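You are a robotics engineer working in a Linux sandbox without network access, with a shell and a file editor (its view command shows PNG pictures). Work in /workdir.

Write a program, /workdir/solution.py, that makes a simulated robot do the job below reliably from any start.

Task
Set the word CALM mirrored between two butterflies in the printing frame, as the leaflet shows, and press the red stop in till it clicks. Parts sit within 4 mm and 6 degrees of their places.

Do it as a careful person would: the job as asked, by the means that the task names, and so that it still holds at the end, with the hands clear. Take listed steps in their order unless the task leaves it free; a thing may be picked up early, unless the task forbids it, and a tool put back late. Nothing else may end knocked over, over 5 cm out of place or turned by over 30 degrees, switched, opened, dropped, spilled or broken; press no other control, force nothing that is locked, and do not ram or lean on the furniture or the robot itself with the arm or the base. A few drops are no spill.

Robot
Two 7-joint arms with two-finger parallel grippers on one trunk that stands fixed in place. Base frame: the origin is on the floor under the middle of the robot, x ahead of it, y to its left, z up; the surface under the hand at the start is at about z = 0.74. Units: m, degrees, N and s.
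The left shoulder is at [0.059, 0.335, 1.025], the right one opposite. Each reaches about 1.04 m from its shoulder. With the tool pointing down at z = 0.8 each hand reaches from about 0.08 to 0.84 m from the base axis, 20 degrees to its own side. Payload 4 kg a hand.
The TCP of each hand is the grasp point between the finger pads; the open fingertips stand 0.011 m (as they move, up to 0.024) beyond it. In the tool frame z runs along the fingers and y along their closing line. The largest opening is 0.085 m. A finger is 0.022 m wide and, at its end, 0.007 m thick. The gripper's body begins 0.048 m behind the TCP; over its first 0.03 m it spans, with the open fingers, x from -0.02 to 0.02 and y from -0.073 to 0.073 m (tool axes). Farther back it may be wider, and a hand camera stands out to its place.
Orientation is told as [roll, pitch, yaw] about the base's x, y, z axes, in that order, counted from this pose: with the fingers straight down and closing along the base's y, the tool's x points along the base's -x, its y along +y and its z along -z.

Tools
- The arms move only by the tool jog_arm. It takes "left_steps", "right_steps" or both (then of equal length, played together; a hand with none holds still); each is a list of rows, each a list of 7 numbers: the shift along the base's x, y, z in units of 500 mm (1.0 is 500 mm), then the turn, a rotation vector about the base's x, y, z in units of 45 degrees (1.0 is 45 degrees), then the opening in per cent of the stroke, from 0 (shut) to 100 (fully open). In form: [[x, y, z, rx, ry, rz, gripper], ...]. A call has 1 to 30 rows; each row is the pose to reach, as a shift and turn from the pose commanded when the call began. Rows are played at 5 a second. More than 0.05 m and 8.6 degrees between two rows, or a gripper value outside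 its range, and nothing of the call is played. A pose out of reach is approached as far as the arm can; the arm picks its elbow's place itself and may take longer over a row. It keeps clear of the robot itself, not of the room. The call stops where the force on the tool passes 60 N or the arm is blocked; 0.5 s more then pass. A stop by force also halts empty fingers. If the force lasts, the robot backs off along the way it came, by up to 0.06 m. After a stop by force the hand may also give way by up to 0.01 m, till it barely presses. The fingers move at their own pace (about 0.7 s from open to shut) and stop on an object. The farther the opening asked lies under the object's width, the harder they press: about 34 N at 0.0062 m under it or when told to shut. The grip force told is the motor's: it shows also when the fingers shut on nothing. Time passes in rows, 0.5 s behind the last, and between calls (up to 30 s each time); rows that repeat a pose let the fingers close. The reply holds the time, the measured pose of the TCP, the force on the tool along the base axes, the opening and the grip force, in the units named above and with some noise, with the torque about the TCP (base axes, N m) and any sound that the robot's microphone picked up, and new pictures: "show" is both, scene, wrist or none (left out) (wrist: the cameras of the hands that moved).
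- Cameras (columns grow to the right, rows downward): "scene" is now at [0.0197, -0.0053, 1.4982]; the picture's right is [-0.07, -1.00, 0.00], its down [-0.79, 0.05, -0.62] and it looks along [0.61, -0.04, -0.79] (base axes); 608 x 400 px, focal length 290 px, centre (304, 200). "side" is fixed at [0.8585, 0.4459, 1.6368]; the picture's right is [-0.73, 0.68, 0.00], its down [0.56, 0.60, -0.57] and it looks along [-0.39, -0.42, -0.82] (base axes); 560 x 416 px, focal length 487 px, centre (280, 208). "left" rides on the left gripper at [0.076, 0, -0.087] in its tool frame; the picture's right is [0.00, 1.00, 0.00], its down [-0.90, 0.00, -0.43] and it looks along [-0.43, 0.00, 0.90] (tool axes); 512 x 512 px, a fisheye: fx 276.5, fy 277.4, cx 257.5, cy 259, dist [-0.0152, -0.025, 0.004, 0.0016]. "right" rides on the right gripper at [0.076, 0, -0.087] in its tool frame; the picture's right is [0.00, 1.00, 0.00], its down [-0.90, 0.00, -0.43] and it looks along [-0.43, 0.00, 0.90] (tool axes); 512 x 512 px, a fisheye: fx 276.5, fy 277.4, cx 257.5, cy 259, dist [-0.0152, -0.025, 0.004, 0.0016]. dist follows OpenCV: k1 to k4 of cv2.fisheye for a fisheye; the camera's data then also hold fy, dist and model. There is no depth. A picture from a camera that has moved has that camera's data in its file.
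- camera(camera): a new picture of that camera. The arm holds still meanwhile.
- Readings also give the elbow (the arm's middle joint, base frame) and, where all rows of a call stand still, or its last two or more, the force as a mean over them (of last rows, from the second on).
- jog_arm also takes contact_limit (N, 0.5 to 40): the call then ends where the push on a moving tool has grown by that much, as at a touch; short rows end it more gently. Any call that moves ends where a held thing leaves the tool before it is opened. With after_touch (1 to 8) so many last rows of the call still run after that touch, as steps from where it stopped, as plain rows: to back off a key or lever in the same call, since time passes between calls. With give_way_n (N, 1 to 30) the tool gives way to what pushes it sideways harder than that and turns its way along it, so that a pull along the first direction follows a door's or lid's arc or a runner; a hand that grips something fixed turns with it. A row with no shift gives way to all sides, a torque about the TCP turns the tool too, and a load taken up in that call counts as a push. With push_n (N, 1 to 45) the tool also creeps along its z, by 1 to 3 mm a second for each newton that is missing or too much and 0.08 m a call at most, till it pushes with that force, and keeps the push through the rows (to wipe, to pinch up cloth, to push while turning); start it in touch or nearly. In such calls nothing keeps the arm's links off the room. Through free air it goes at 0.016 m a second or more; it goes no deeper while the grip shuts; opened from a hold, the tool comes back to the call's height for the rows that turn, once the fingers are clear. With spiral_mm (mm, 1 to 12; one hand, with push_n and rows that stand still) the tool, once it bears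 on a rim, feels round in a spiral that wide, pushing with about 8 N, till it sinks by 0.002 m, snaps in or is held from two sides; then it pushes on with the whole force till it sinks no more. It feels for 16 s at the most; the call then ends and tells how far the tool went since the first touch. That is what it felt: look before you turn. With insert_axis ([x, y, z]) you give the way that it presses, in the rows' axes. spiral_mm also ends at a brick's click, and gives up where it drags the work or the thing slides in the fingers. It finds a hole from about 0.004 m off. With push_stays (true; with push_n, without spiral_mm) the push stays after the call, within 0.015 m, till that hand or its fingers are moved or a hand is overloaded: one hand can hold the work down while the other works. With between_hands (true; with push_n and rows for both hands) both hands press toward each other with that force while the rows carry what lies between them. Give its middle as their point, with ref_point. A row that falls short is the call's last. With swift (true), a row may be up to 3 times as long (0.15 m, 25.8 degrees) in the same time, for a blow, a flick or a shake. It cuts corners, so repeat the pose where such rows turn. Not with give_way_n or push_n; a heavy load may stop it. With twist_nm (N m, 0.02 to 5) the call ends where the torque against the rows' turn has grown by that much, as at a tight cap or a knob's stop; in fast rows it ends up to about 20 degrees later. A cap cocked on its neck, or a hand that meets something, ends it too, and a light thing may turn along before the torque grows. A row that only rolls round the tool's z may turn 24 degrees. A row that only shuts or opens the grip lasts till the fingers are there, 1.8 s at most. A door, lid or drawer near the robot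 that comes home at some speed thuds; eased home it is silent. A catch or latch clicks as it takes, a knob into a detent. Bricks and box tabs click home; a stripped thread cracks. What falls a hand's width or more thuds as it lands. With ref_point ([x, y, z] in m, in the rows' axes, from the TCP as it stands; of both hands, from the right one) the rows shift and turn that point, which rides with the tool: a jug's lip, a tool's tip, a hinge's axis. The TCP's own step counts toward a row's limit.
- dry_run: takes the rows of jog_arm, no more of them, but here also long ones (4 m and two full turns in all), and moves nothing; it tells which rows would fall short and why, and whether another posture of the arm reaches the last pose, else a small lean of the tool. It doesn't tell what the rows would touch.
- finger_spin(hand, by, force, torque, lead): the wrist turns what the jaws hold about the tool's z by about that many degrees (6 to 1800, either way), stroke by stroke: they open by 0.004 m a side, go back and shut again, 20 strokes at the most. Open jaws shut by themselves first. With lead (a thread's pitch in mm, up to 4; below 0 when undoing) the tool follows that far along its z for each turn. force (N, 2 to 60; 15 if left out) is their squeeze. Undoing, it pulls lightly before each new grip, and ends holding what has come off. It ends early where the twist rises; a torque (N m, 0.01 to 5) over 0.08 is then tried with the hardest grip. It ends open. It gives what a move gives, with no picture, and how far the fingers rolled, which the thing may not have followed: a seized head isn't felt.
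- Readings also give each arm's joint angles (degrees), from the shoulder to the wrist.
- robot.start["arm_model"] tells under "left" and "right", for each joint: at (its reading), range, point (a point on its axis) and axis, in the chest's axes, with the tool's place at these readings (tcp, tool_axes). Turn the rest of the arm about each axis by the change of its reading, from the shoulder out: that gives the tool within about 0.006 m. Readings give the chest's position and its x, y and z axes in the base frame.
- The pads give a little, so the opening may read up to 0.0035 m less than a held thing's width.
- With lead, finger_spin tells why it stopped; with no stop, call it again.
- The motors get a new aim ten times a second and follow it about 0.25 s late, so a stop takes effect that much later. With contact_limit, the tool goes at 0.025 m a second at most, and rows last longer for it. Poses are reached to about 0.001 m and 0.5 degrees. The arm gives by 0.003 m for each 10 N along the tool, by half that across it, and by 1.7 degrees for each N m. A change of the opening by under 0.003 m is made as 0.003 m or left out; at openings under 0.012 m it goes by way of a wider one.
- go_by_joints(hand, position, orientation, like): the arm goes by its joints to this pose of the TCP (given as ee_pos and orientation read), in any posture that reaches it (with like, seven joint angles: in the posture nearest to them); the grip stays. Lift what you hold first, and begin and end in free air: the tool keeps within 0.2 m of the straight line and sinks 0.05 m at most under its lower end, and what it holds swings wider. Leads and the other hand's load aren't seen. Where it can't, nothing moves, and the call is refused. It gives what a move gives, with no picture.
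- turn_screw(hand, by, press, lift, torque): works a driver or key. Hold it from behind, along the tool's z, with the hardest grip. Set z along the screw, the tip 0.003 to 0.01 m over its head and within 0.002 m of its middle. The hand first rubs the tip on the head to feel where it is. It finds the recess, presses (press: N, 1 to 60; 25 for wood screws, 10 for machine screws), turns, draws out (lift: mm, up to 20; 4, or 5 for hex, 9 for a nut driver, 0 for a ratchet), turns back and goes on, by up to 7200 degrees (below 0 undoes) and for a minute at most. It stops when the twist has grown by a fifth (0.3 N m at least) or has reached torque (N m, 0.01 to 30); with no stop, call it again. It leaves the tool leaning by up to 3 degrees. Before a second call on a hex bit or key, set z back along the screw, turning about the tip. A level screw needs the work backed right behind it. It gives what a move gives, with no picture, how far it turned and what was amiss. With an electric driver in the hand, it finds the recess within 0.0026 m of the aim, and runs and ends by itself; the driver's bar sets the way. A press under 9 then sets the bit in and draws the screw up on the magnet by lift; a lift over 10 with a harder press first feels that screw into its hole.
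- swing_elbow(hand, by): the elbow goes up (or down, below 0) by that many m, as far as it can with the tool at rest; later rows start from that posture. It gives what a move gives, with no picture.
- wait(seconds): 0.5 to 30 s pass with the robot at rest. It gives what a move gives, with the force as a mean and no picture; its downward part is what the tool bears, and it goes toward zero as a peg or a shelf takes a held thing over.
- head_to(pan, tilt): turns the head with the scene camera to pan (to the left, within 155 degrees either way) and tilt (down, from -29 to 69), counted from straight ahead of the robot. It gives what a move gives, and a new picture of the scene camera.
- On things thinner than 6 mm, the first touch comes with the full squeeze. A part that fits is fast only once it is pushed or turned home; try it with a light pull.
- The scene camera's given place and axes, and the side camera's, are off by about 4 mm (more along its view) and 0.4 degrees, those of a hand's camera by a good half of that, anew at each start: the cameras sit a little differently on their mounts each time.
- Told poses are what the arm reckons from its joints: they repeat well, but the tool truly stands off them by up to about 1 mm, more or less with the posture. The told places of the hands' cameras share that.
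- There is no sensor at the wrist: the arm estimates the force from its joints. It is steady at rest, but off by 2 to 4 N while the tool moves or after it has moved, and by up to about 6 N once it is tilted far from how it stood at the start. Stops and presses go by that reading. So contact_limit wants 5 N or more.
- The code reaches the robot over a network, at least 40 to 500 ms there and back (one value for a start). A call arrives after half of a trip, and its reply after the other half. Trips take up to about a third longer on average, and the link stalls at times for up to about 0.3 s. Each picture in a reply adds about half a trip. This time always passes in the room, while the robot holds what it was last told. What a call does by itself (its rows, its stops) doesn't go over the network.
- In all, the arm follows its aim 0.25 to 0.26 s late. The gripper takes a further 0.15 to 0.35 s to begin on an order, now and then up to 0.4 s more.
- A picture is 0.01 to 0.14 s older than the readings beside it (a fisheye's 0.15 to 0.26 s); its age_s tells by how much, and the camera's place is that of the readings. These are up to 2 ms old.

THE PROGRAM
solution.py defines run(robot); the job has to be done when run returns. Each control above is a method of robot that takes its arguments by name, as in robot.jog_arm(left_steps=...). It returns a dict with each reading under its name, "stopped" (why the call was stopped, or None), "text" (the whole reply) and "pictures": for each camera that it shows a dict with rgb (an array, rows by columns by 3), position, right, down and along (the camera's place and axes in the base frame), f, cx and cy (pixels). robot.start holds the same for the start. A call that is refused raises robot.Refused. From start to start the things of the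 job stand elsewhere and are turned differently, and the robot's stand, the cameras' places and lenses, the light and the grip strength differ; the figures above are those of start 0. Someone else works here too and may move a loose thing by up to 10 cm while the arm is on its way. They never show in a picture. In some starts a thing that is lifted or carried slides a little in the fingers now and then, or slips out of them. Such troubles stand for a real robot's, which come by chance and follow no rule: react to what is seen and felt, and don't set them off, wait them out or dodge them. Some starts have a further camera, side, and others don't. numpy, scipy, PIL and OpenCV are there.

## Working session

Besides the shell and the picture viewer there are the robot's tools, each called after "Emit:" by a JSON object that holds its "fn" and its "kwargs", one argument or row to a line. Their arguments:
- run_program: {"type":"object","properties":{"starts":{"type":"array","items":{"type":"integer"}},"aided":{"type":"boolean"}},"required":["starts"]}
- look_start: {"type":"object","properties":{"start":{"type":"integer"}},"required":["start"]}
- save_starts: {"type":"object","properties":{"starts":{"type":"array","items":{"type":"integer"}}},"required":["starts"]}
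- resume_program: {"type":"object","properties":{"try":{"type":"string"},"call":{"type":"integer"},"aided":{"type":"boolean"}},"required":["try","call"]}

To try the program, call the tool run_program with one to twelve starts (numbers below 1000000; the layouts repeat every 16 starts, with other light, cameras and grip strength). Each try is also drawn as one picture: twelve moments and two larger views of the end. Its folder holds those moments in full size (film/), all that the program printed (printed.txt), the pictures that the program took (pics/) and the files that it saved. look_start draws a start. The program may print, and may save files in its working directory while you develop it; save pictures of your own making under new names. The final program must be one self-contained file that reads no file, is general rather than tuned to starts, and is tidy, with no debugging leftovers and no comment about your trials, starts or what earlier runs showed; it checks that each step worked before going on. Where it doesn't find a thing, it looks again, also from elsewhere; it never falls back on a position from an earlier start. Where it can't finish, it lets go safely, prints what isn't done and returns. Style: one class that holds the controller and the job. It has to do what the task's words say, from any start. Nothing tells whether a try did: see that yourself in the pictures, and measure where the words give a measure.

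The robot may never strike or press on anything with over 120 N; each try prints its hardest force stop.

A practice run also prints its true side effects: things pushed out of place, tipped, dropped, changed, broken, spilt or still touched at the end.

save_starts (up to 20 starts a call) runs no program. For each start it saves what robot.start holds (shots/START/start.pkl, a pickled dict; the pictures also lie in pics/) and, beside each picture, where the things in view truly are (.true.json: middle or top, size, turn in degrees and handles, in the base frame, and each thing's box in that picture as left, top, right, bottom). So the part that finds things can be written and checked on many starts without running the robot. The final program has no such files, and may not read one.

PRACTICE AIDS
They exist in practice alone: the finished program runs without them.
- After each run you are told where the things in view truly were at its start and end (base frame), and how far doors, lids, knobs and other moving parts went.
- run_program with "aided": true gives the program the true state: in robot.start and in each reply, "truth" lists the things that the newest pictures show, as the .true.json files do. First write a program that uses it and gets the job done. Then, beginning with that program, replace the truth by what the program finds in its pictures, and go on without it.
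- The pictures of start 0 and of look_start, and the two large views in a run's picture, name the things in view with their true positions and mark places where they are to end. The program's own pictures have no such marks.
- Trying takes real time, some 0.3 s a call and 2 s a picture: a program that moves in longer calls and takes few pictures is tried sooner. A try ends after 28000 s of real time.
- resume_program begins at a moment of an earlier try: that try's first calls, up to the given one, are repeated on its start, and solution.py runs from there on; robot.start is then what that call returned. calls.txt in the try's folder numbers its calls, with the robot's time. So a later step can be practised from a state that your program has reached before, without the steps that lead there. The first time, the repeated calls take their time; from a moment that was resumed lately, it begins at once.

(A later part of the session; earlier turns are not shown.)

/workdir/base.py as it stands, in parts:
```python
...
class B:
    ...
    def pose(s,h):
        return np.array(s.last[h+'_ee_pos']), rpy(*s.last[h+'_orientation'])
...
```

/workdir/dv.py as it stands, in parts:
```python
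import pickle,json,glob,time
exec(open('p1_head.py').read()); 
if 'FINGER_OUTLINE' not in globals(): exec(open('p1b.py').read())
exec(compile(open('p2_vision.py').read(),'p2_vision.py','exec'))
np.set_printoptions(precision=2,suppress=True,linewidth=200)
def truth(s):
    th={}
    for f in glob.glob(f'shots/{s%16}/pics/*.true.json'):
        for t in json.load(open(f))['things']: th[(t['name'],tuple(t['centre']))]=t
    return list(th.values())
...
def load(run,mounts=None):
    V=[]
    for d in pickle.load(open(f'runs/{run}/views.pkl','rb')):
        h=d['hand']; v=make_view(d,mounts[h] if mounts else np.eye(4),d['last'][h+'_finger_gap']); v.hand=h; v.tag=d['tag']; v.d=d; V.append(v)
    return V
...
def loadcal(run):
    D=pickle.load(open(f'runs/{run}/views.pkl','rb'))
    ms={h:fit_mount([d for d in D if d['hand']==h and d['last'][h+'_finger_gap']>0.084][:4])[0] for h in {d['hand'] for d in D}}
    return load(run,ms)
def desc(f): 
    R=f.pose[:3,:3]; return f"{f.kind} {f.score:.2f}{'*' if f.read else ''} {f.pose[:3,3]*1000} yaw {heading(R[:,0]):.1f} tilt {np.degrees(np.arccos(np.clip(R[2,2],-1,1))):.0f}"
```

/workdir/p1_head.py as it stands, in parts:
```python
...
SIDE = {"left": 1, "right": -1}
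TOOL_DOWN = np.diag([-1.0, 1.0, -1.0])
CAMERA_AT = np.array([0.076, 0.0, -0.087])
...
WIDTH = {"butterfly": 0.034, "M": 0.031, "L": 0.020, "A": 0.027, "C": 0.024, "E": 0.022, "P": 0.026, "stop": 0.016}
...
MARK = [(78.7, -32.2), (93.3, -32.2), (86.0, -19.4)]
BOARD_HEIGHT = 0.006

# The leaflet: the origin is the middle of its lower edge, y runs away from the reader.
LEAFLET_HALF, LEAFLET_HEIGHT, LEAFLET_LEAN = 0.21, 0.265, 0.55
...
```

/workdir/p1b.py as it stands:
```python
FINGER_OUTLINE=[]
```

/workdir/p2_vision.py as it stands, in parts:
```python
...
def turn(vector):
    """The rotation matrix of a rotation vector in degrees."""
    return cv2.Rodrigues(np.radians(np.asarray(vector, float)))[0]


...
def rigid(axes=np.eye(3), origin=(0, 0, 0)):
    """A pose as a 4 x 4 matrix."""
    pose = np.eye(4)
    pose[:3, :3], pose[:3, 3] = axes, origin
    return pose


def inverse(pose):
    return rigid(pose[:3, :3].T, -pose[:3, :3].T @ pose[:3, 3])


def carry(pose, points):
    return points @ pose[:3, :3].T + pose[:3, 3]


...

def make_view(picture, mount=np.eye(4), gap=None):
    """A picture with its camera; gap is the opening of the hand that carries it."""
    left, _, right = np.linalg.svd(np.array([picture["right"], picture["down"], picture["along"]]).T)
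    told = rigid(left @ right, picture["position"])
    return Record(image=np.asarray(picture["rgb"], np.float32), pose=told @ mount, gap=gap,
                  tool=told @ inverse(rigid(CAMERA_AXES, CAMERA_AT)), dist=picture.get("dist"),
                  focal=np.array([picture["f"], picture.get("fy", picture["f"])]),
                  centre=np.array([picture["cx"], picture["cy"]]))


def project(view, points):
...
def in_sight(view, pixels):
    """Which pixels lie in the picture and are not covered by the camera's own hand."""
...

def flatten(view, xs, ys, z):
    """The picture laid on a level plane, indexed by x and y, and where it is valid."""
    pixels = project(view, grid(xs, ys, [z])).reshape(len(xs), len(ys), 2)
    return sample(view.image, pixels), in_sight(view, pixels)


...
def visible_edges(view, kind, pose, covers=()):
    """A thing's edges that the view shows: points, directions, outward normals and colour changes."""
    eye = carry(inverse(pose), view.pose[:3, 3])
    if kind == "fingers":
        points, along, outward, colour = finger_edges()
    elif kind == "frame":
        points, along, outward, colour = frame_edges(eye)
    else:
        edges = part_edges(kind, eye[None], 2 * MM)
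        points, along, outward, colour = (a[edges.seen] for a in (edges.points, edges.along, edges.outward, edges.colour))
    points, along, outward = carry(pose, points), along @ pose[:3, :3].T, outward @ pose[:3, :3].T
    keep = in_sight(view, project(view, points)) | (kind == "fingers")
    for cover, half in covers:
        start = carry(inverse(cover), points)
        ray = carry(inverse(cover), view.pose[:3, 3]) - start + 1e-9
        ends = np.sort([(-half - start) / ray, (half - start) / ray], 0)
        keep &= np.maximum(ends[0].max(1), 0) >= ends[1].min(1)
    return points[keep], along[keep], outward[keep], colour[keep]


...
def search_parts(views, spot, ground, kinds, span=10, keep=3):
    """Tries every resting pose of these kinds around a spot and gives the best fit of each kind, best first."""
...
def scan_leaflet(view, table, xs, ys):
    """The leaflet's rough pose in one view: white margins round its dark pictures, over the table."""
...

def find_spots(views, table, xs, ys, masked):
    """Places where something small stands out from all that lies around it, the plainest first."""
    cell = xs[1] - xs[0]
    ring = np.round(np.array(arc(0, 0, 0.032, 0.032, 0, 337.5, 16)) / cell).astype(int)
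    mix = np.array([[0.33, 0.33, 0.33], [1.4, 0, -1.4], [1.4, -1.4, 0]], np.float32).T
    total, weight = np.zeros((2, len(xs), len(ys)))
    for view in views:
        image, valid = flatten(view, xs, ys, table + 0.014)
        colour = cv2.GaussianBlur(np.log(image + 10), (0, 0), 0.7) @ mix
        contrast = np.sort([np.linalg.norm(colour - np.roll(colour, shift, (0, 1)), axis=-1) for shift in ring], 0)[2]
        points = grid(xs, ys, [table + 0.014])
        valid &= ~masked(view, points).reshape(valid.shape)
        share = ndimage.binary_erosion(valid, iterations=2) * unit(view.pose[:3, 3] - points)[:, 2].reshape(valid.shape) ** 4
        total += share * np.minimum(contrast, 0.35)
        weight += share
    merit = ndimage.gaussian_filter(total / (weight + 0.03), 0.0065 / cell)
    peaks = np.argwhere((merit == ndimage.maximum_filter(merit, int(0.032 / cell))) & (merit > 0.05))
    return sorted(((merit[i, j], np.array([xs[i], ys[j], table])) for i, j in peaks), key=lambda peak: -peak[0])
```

View /workdir/v/a.png

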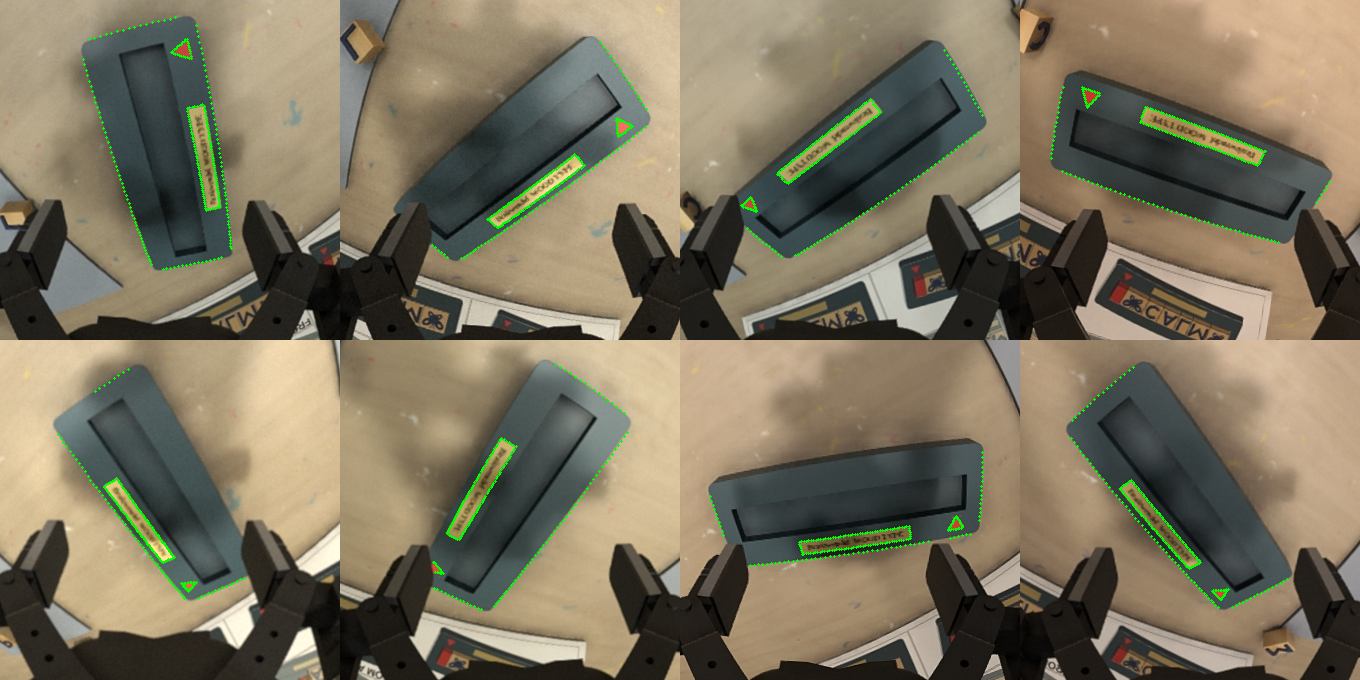

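```bash
cd /workdir && python3 - <<'E'
import re
s=open('p1_head.py').read()
s=s.replace('''TOOL_DOWN = np.diag''','''SHOULDER = {hand: np.array([0.06, side * 0.33, 1.025]) for hand, side in SIDE.items()}
UPPER_ARM, FOREARM, WRIST_TO_TCP = 0.421, 0.314, 0.31
TOOL_DOWN = np.diag''')
s=s.replace('''BOARD_HEIGHT = 0.006
''','''
# The table, as high as it is told, and the boards on it.
TABLE, BOARD_HEIGHT = 0.74, 0.006
''')
open('p1_head.py','w').write(s)
s=open('p2_vision.py').read()
s=s.replace('''def make_view(picture, mount=np.eye(4), gap=None):
    """A picture with its camera; gap is the opening of the hand that carries it."""
    left, _, right = np.linalg.svd(np.array([picture["right"], picture["down"], picture["along"]]).T)
    told = rigid(left @ right, picture["position"])
''','''def make_view(picture, mount=np.eye(4), gap=None):
    """A picture with its camera; gap is the opening of the hand that carries it."""
    left, _, right = np.linalg.svd(np.array([picture["right"], picture["down"], picture["along"]]).T)
    told = rigid(left @ right, picture["position"])
''')
s=s.replace('''    keep = in_sight(view, project(view, points)) | (kind == "fingers")
    for cover, half in covers:
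        start = carry(inverse(cover), points)
        ray = carry(inverse(cover), view.pose[:3, 3]) - start + 1e-9
        ends = np.sort([(-half - start) / ray, (half - start) / ray], 0)
        keep &= np.maximum(ends[0].max(1), 0) >= ends[1].min(1)
    return''','''    keep = (in_sight(view, project(view, points)) | (kind == "fingers")) & ~hidden(view, points, covers)
    return''')
s=s.replace('''def flatten(view''','''def hidden(view, points, covers):
    """Which points lie in or behind one of these boxes, each a pose and a half size."""
    behind = np.zeros(len(points), bool)
    for cover, half in covers:
        start = carry(inverse(cover), points)
        ray = carry(inverse(cover), view.pose[:3, 3]) - start + 1e-9
        ends = np.sort([(-half - start) / ray, (half - start) / ray], 0)
        behind |= np.maximum(ends[0].max(1), 0) < np.minimum(ends[1].min(1), 1)
    return behind


def flatten(view''')
s=s.replace("def find_spots(views, table, xs, ys, masked):","def find_spots(views, table, xs, ys, covers):")
s=s.replace("valid &= ~masked(view, points).reshape(valid.shape)","valid &= ~hidden(view, points, covers).reshape(valid.shape)")
open('p2_vision.py','w').write(s)
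E
cat > t9.py <<'E'
from dv import *
xs=np.arange(0.36,0.92,0.002); ys=np.arange(-0.70,0.52,0.002)
for s in (14,11,0,2):
    V=[v for v in loadcal(f'004_start{s}') if v.tag=='survey']
    T=truth(s); fr=[t for t in T if t['name']=='printing frame'][0]
    st=pickle.load(open(f'shots/{s}/start.pkl','rb')); sv=make_view(st['pictures']['scene'])
    L,sc=scan_leaflet(sv,0.74,np.arange(0.6,1.0,0.006),np.arange(-0.4,0.4,0.006))
    F=rigid(turn(fr['yaw']*Z),fr['centre'])
    lean=np.degrees(np.arctan(LEAFLET_LEAN))
    covers=[(F,np.array([.113,.044,.012])),(L@rigid(turn(-lean*X))@rigid(origin=(0,0,0.15)),np.array([.225,.015,.17]))]
    t0=time.time(); S=find_spots(V,0.74,xs,ys,covers); print(s,time.time()-t0,sc)
    for m,p in S[:16]:
        d=[(np.linalg.norm(np.array(t['centre'][:2])-p[:2]),t['name']) for t in T if t['size'][0]<0.05]
        f=search_parts(V,p,0.743,list(WIDTH)) if min(d)[0]>0.03 else None
        print('  %.2f'%m,p[:2].round(3)*1000,'%.0f %s'%(min(d)[0]*1000,min(d)[1]) if min(d)[0]<0.03 else '-- '+(desc(f[0]) if f else ''))
E
python3 t9.py
```

```text
14 0.7200655937194824 0.8175061941146851
  0.34 [ 570. -482.] 4 end stop
  0.33 [ 628. -388.] 2 letter p block
  0.33 [ 634. -338.] 0 letter l block
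  0.31 [632. 252.] 4 letter e block
  0.31 [ 532. -364.] 10 butterfly ornament
  0.30 [ 578. -240.] 12 letter c block
  0.30 [612. 130.] 8 butterfly ornament
  0.28 [586. 304.] 9 letter a block
  0.28 [566. 502.] -- P 0.48 [561.49 510.52 753.93] yaw 19.5 tilt 19
  0.24 [520. 152.] 12 letter m block
  0.21 [ 898. -344.] -- C 0.39 [ 886.48 -325.42  758.74] yaw 92.5 tilt 175
  0.20 [ 470. -644.] -- L 0.43 [ 473.72 -633.46  751.41] yaw -155.0 tilt 22
  0.17 [ 686. -426.] -- butterfly 0.32 [ 688.48 -422.36  759.46] yaw -90.9 tilt 118
  0.16 [ 628. -192.] -- M 0.41 [ 612.2  -179.64  762.66] yaw 8.5 tilt 88
  0.15 [732.  40.] -- C 0.34 [746.45  56.46 759.42] yaw 120.4 tilt 72
  0.15 [ 816. -350.] -- M 0.37 [ 818.42 -333.27  764.67] yaw -123.5 tilt 93
11 0.714968204498291 0.9435288906097412
  0.34 [ 512. -408.] 2 end stop
  0.32 [ 594. -406.] 4 letter p block
  0.32 [ 558. -368.] 1 letter c block
  0.31 [624. 312.] 5 letter e block
  0.31 [626. 260.] 7 butterfly ornament
  0.31 [686. 194.] 13 letter m block
  0.29 [504. 230.] 8 letter a block
  0.28 [ 660. -404.] 9 letter l block
  0.27 [ 590. -262.] 4 butterfly ornament
  0.21 [898. 224.] -- P 0.28 [888.83 215.66 756.5 ] yaw -158.2 tilt 91
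  0.18 [ 552. -104.] -- L 0.49 [565.43 -85.87 752.31] yaw -99.0 tilt 84
  0.18 [ 864. -232.] -- E 0.48 [ 858.39 -223.03  752.5 ] yaw 104.3 tilt 7
  0.17 [848. 218.] -- M 0.32 [846.13 203.81 759.59] yaw 166.4 tilt 72
  0.16 [ 772. -186.] -- L 0.46 [ 791.62 -191.03  746.74] yaw 19.0 tilt 27
  0.16 [ 500. -650.] -- L 0.39 [ 516.4  -633.95  752.32] yaw -35.1 tilt 24
  0.15 [556. 390.] -- L 0.35 [535.79 409.19 732.04] yaw -79.9 tilt 55
0 0.7684011459350586 0.8777642250061035
  0.34 [ 642. -370.] 2 letter p block
  0.34 [ 532. -432.] 1 end stop
  0.33 [550. 378.] 8 letter a block
  0.33 [692. 242.] 4 butterfly ornament
  0.31 [632. 284.] 3 letter e block
  0.30 [ 604. -432.] 2 butterfly ornament
  0.27 [ 496. -288.] 12 letter c block
  0.27 [ 562. -248.] 11 letter l block
  0.26 [ 902. -296.] -- P 0.38 [ 894.22 -290.9   751.78] yaw -142.9 tilt 86
  0.23 [508. 192.] 10 letter m block
  0.22 [ 778. -174.] -- L 0.51 [ 791.02 -165.93  755.64] yaw -174.5 tilt 16
  0.21 [ 782. -216.] -- butterfly 0.52 [ 799.98 -224.75  755.52] yaw 91.9 tilt 19
  0.18 [ 782. -266.] -- E 0.51 [ 796.12 -250.04  752.13] yaw -84.6 tilt 13
  0.17 [548.  -8.] -- M 0.41 [535.02 -24.28 756.31] yaw 121.2 tilt 78
  0.17 [604. -34.] -- butterfly 0.43 [588.91 -45.97 760.26] yaw 154.7 tilt 88
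  0.17 [ 524. -114.] -- butterfly 0.38 [536.93 -96.14 755.02] yaw -22.2 tilt 100
2 0.7288460731506348 0.9299380779266357
  0.34 [ 548. -492.] 3 end stop
  0.33 [632. 248.] 6 letter m block
  0.33 [ 618. -458.] 4 letter p block
  0.31 [596. 160.] 6 butterfly ornament
  0.30 [630. 196.] 4 letter e block
  0.30 [ 714. -366.] 2 butterfly ornament
  0.29 [546. 478.] -- E 0.45 [534.75 486.17 756.76] yaw 3.8 tilt 90
  0.28 [568. 454.] -- L 0.50 [572.65 457.92 754.71] yaw 83.1 tilt 24
  0.27 [ 774. -284.] -- L 0.49 [ 783.48 -269.35  737.72] yaw 18.0 tilt 23
  0.26 [ 778. -330.] -- P 0.52 [ 793.73 -330.26  752.08] yaw 8.7 tilt 171
  0.25 [ 512. -342.] 17 letter c block
  0.25 [498. 146.] 9 letter a block
  0.24 [ 490. -450.] 13 letter l block
  0.22 [ 658. -190.] -- P 0.39 [ 654.56 -172.    757.61] yaw 68.8 tilt 79
  0.22 [ 600. -180.] -- L 0.40 [ 612.12 -180.72  753.3 ] yaw -161.8 tilt 87
  0.22 [ 570. -174.] -- E 0.42 [ 566.74 -153.95  749.58] yaw -100.2 tilt 43
```

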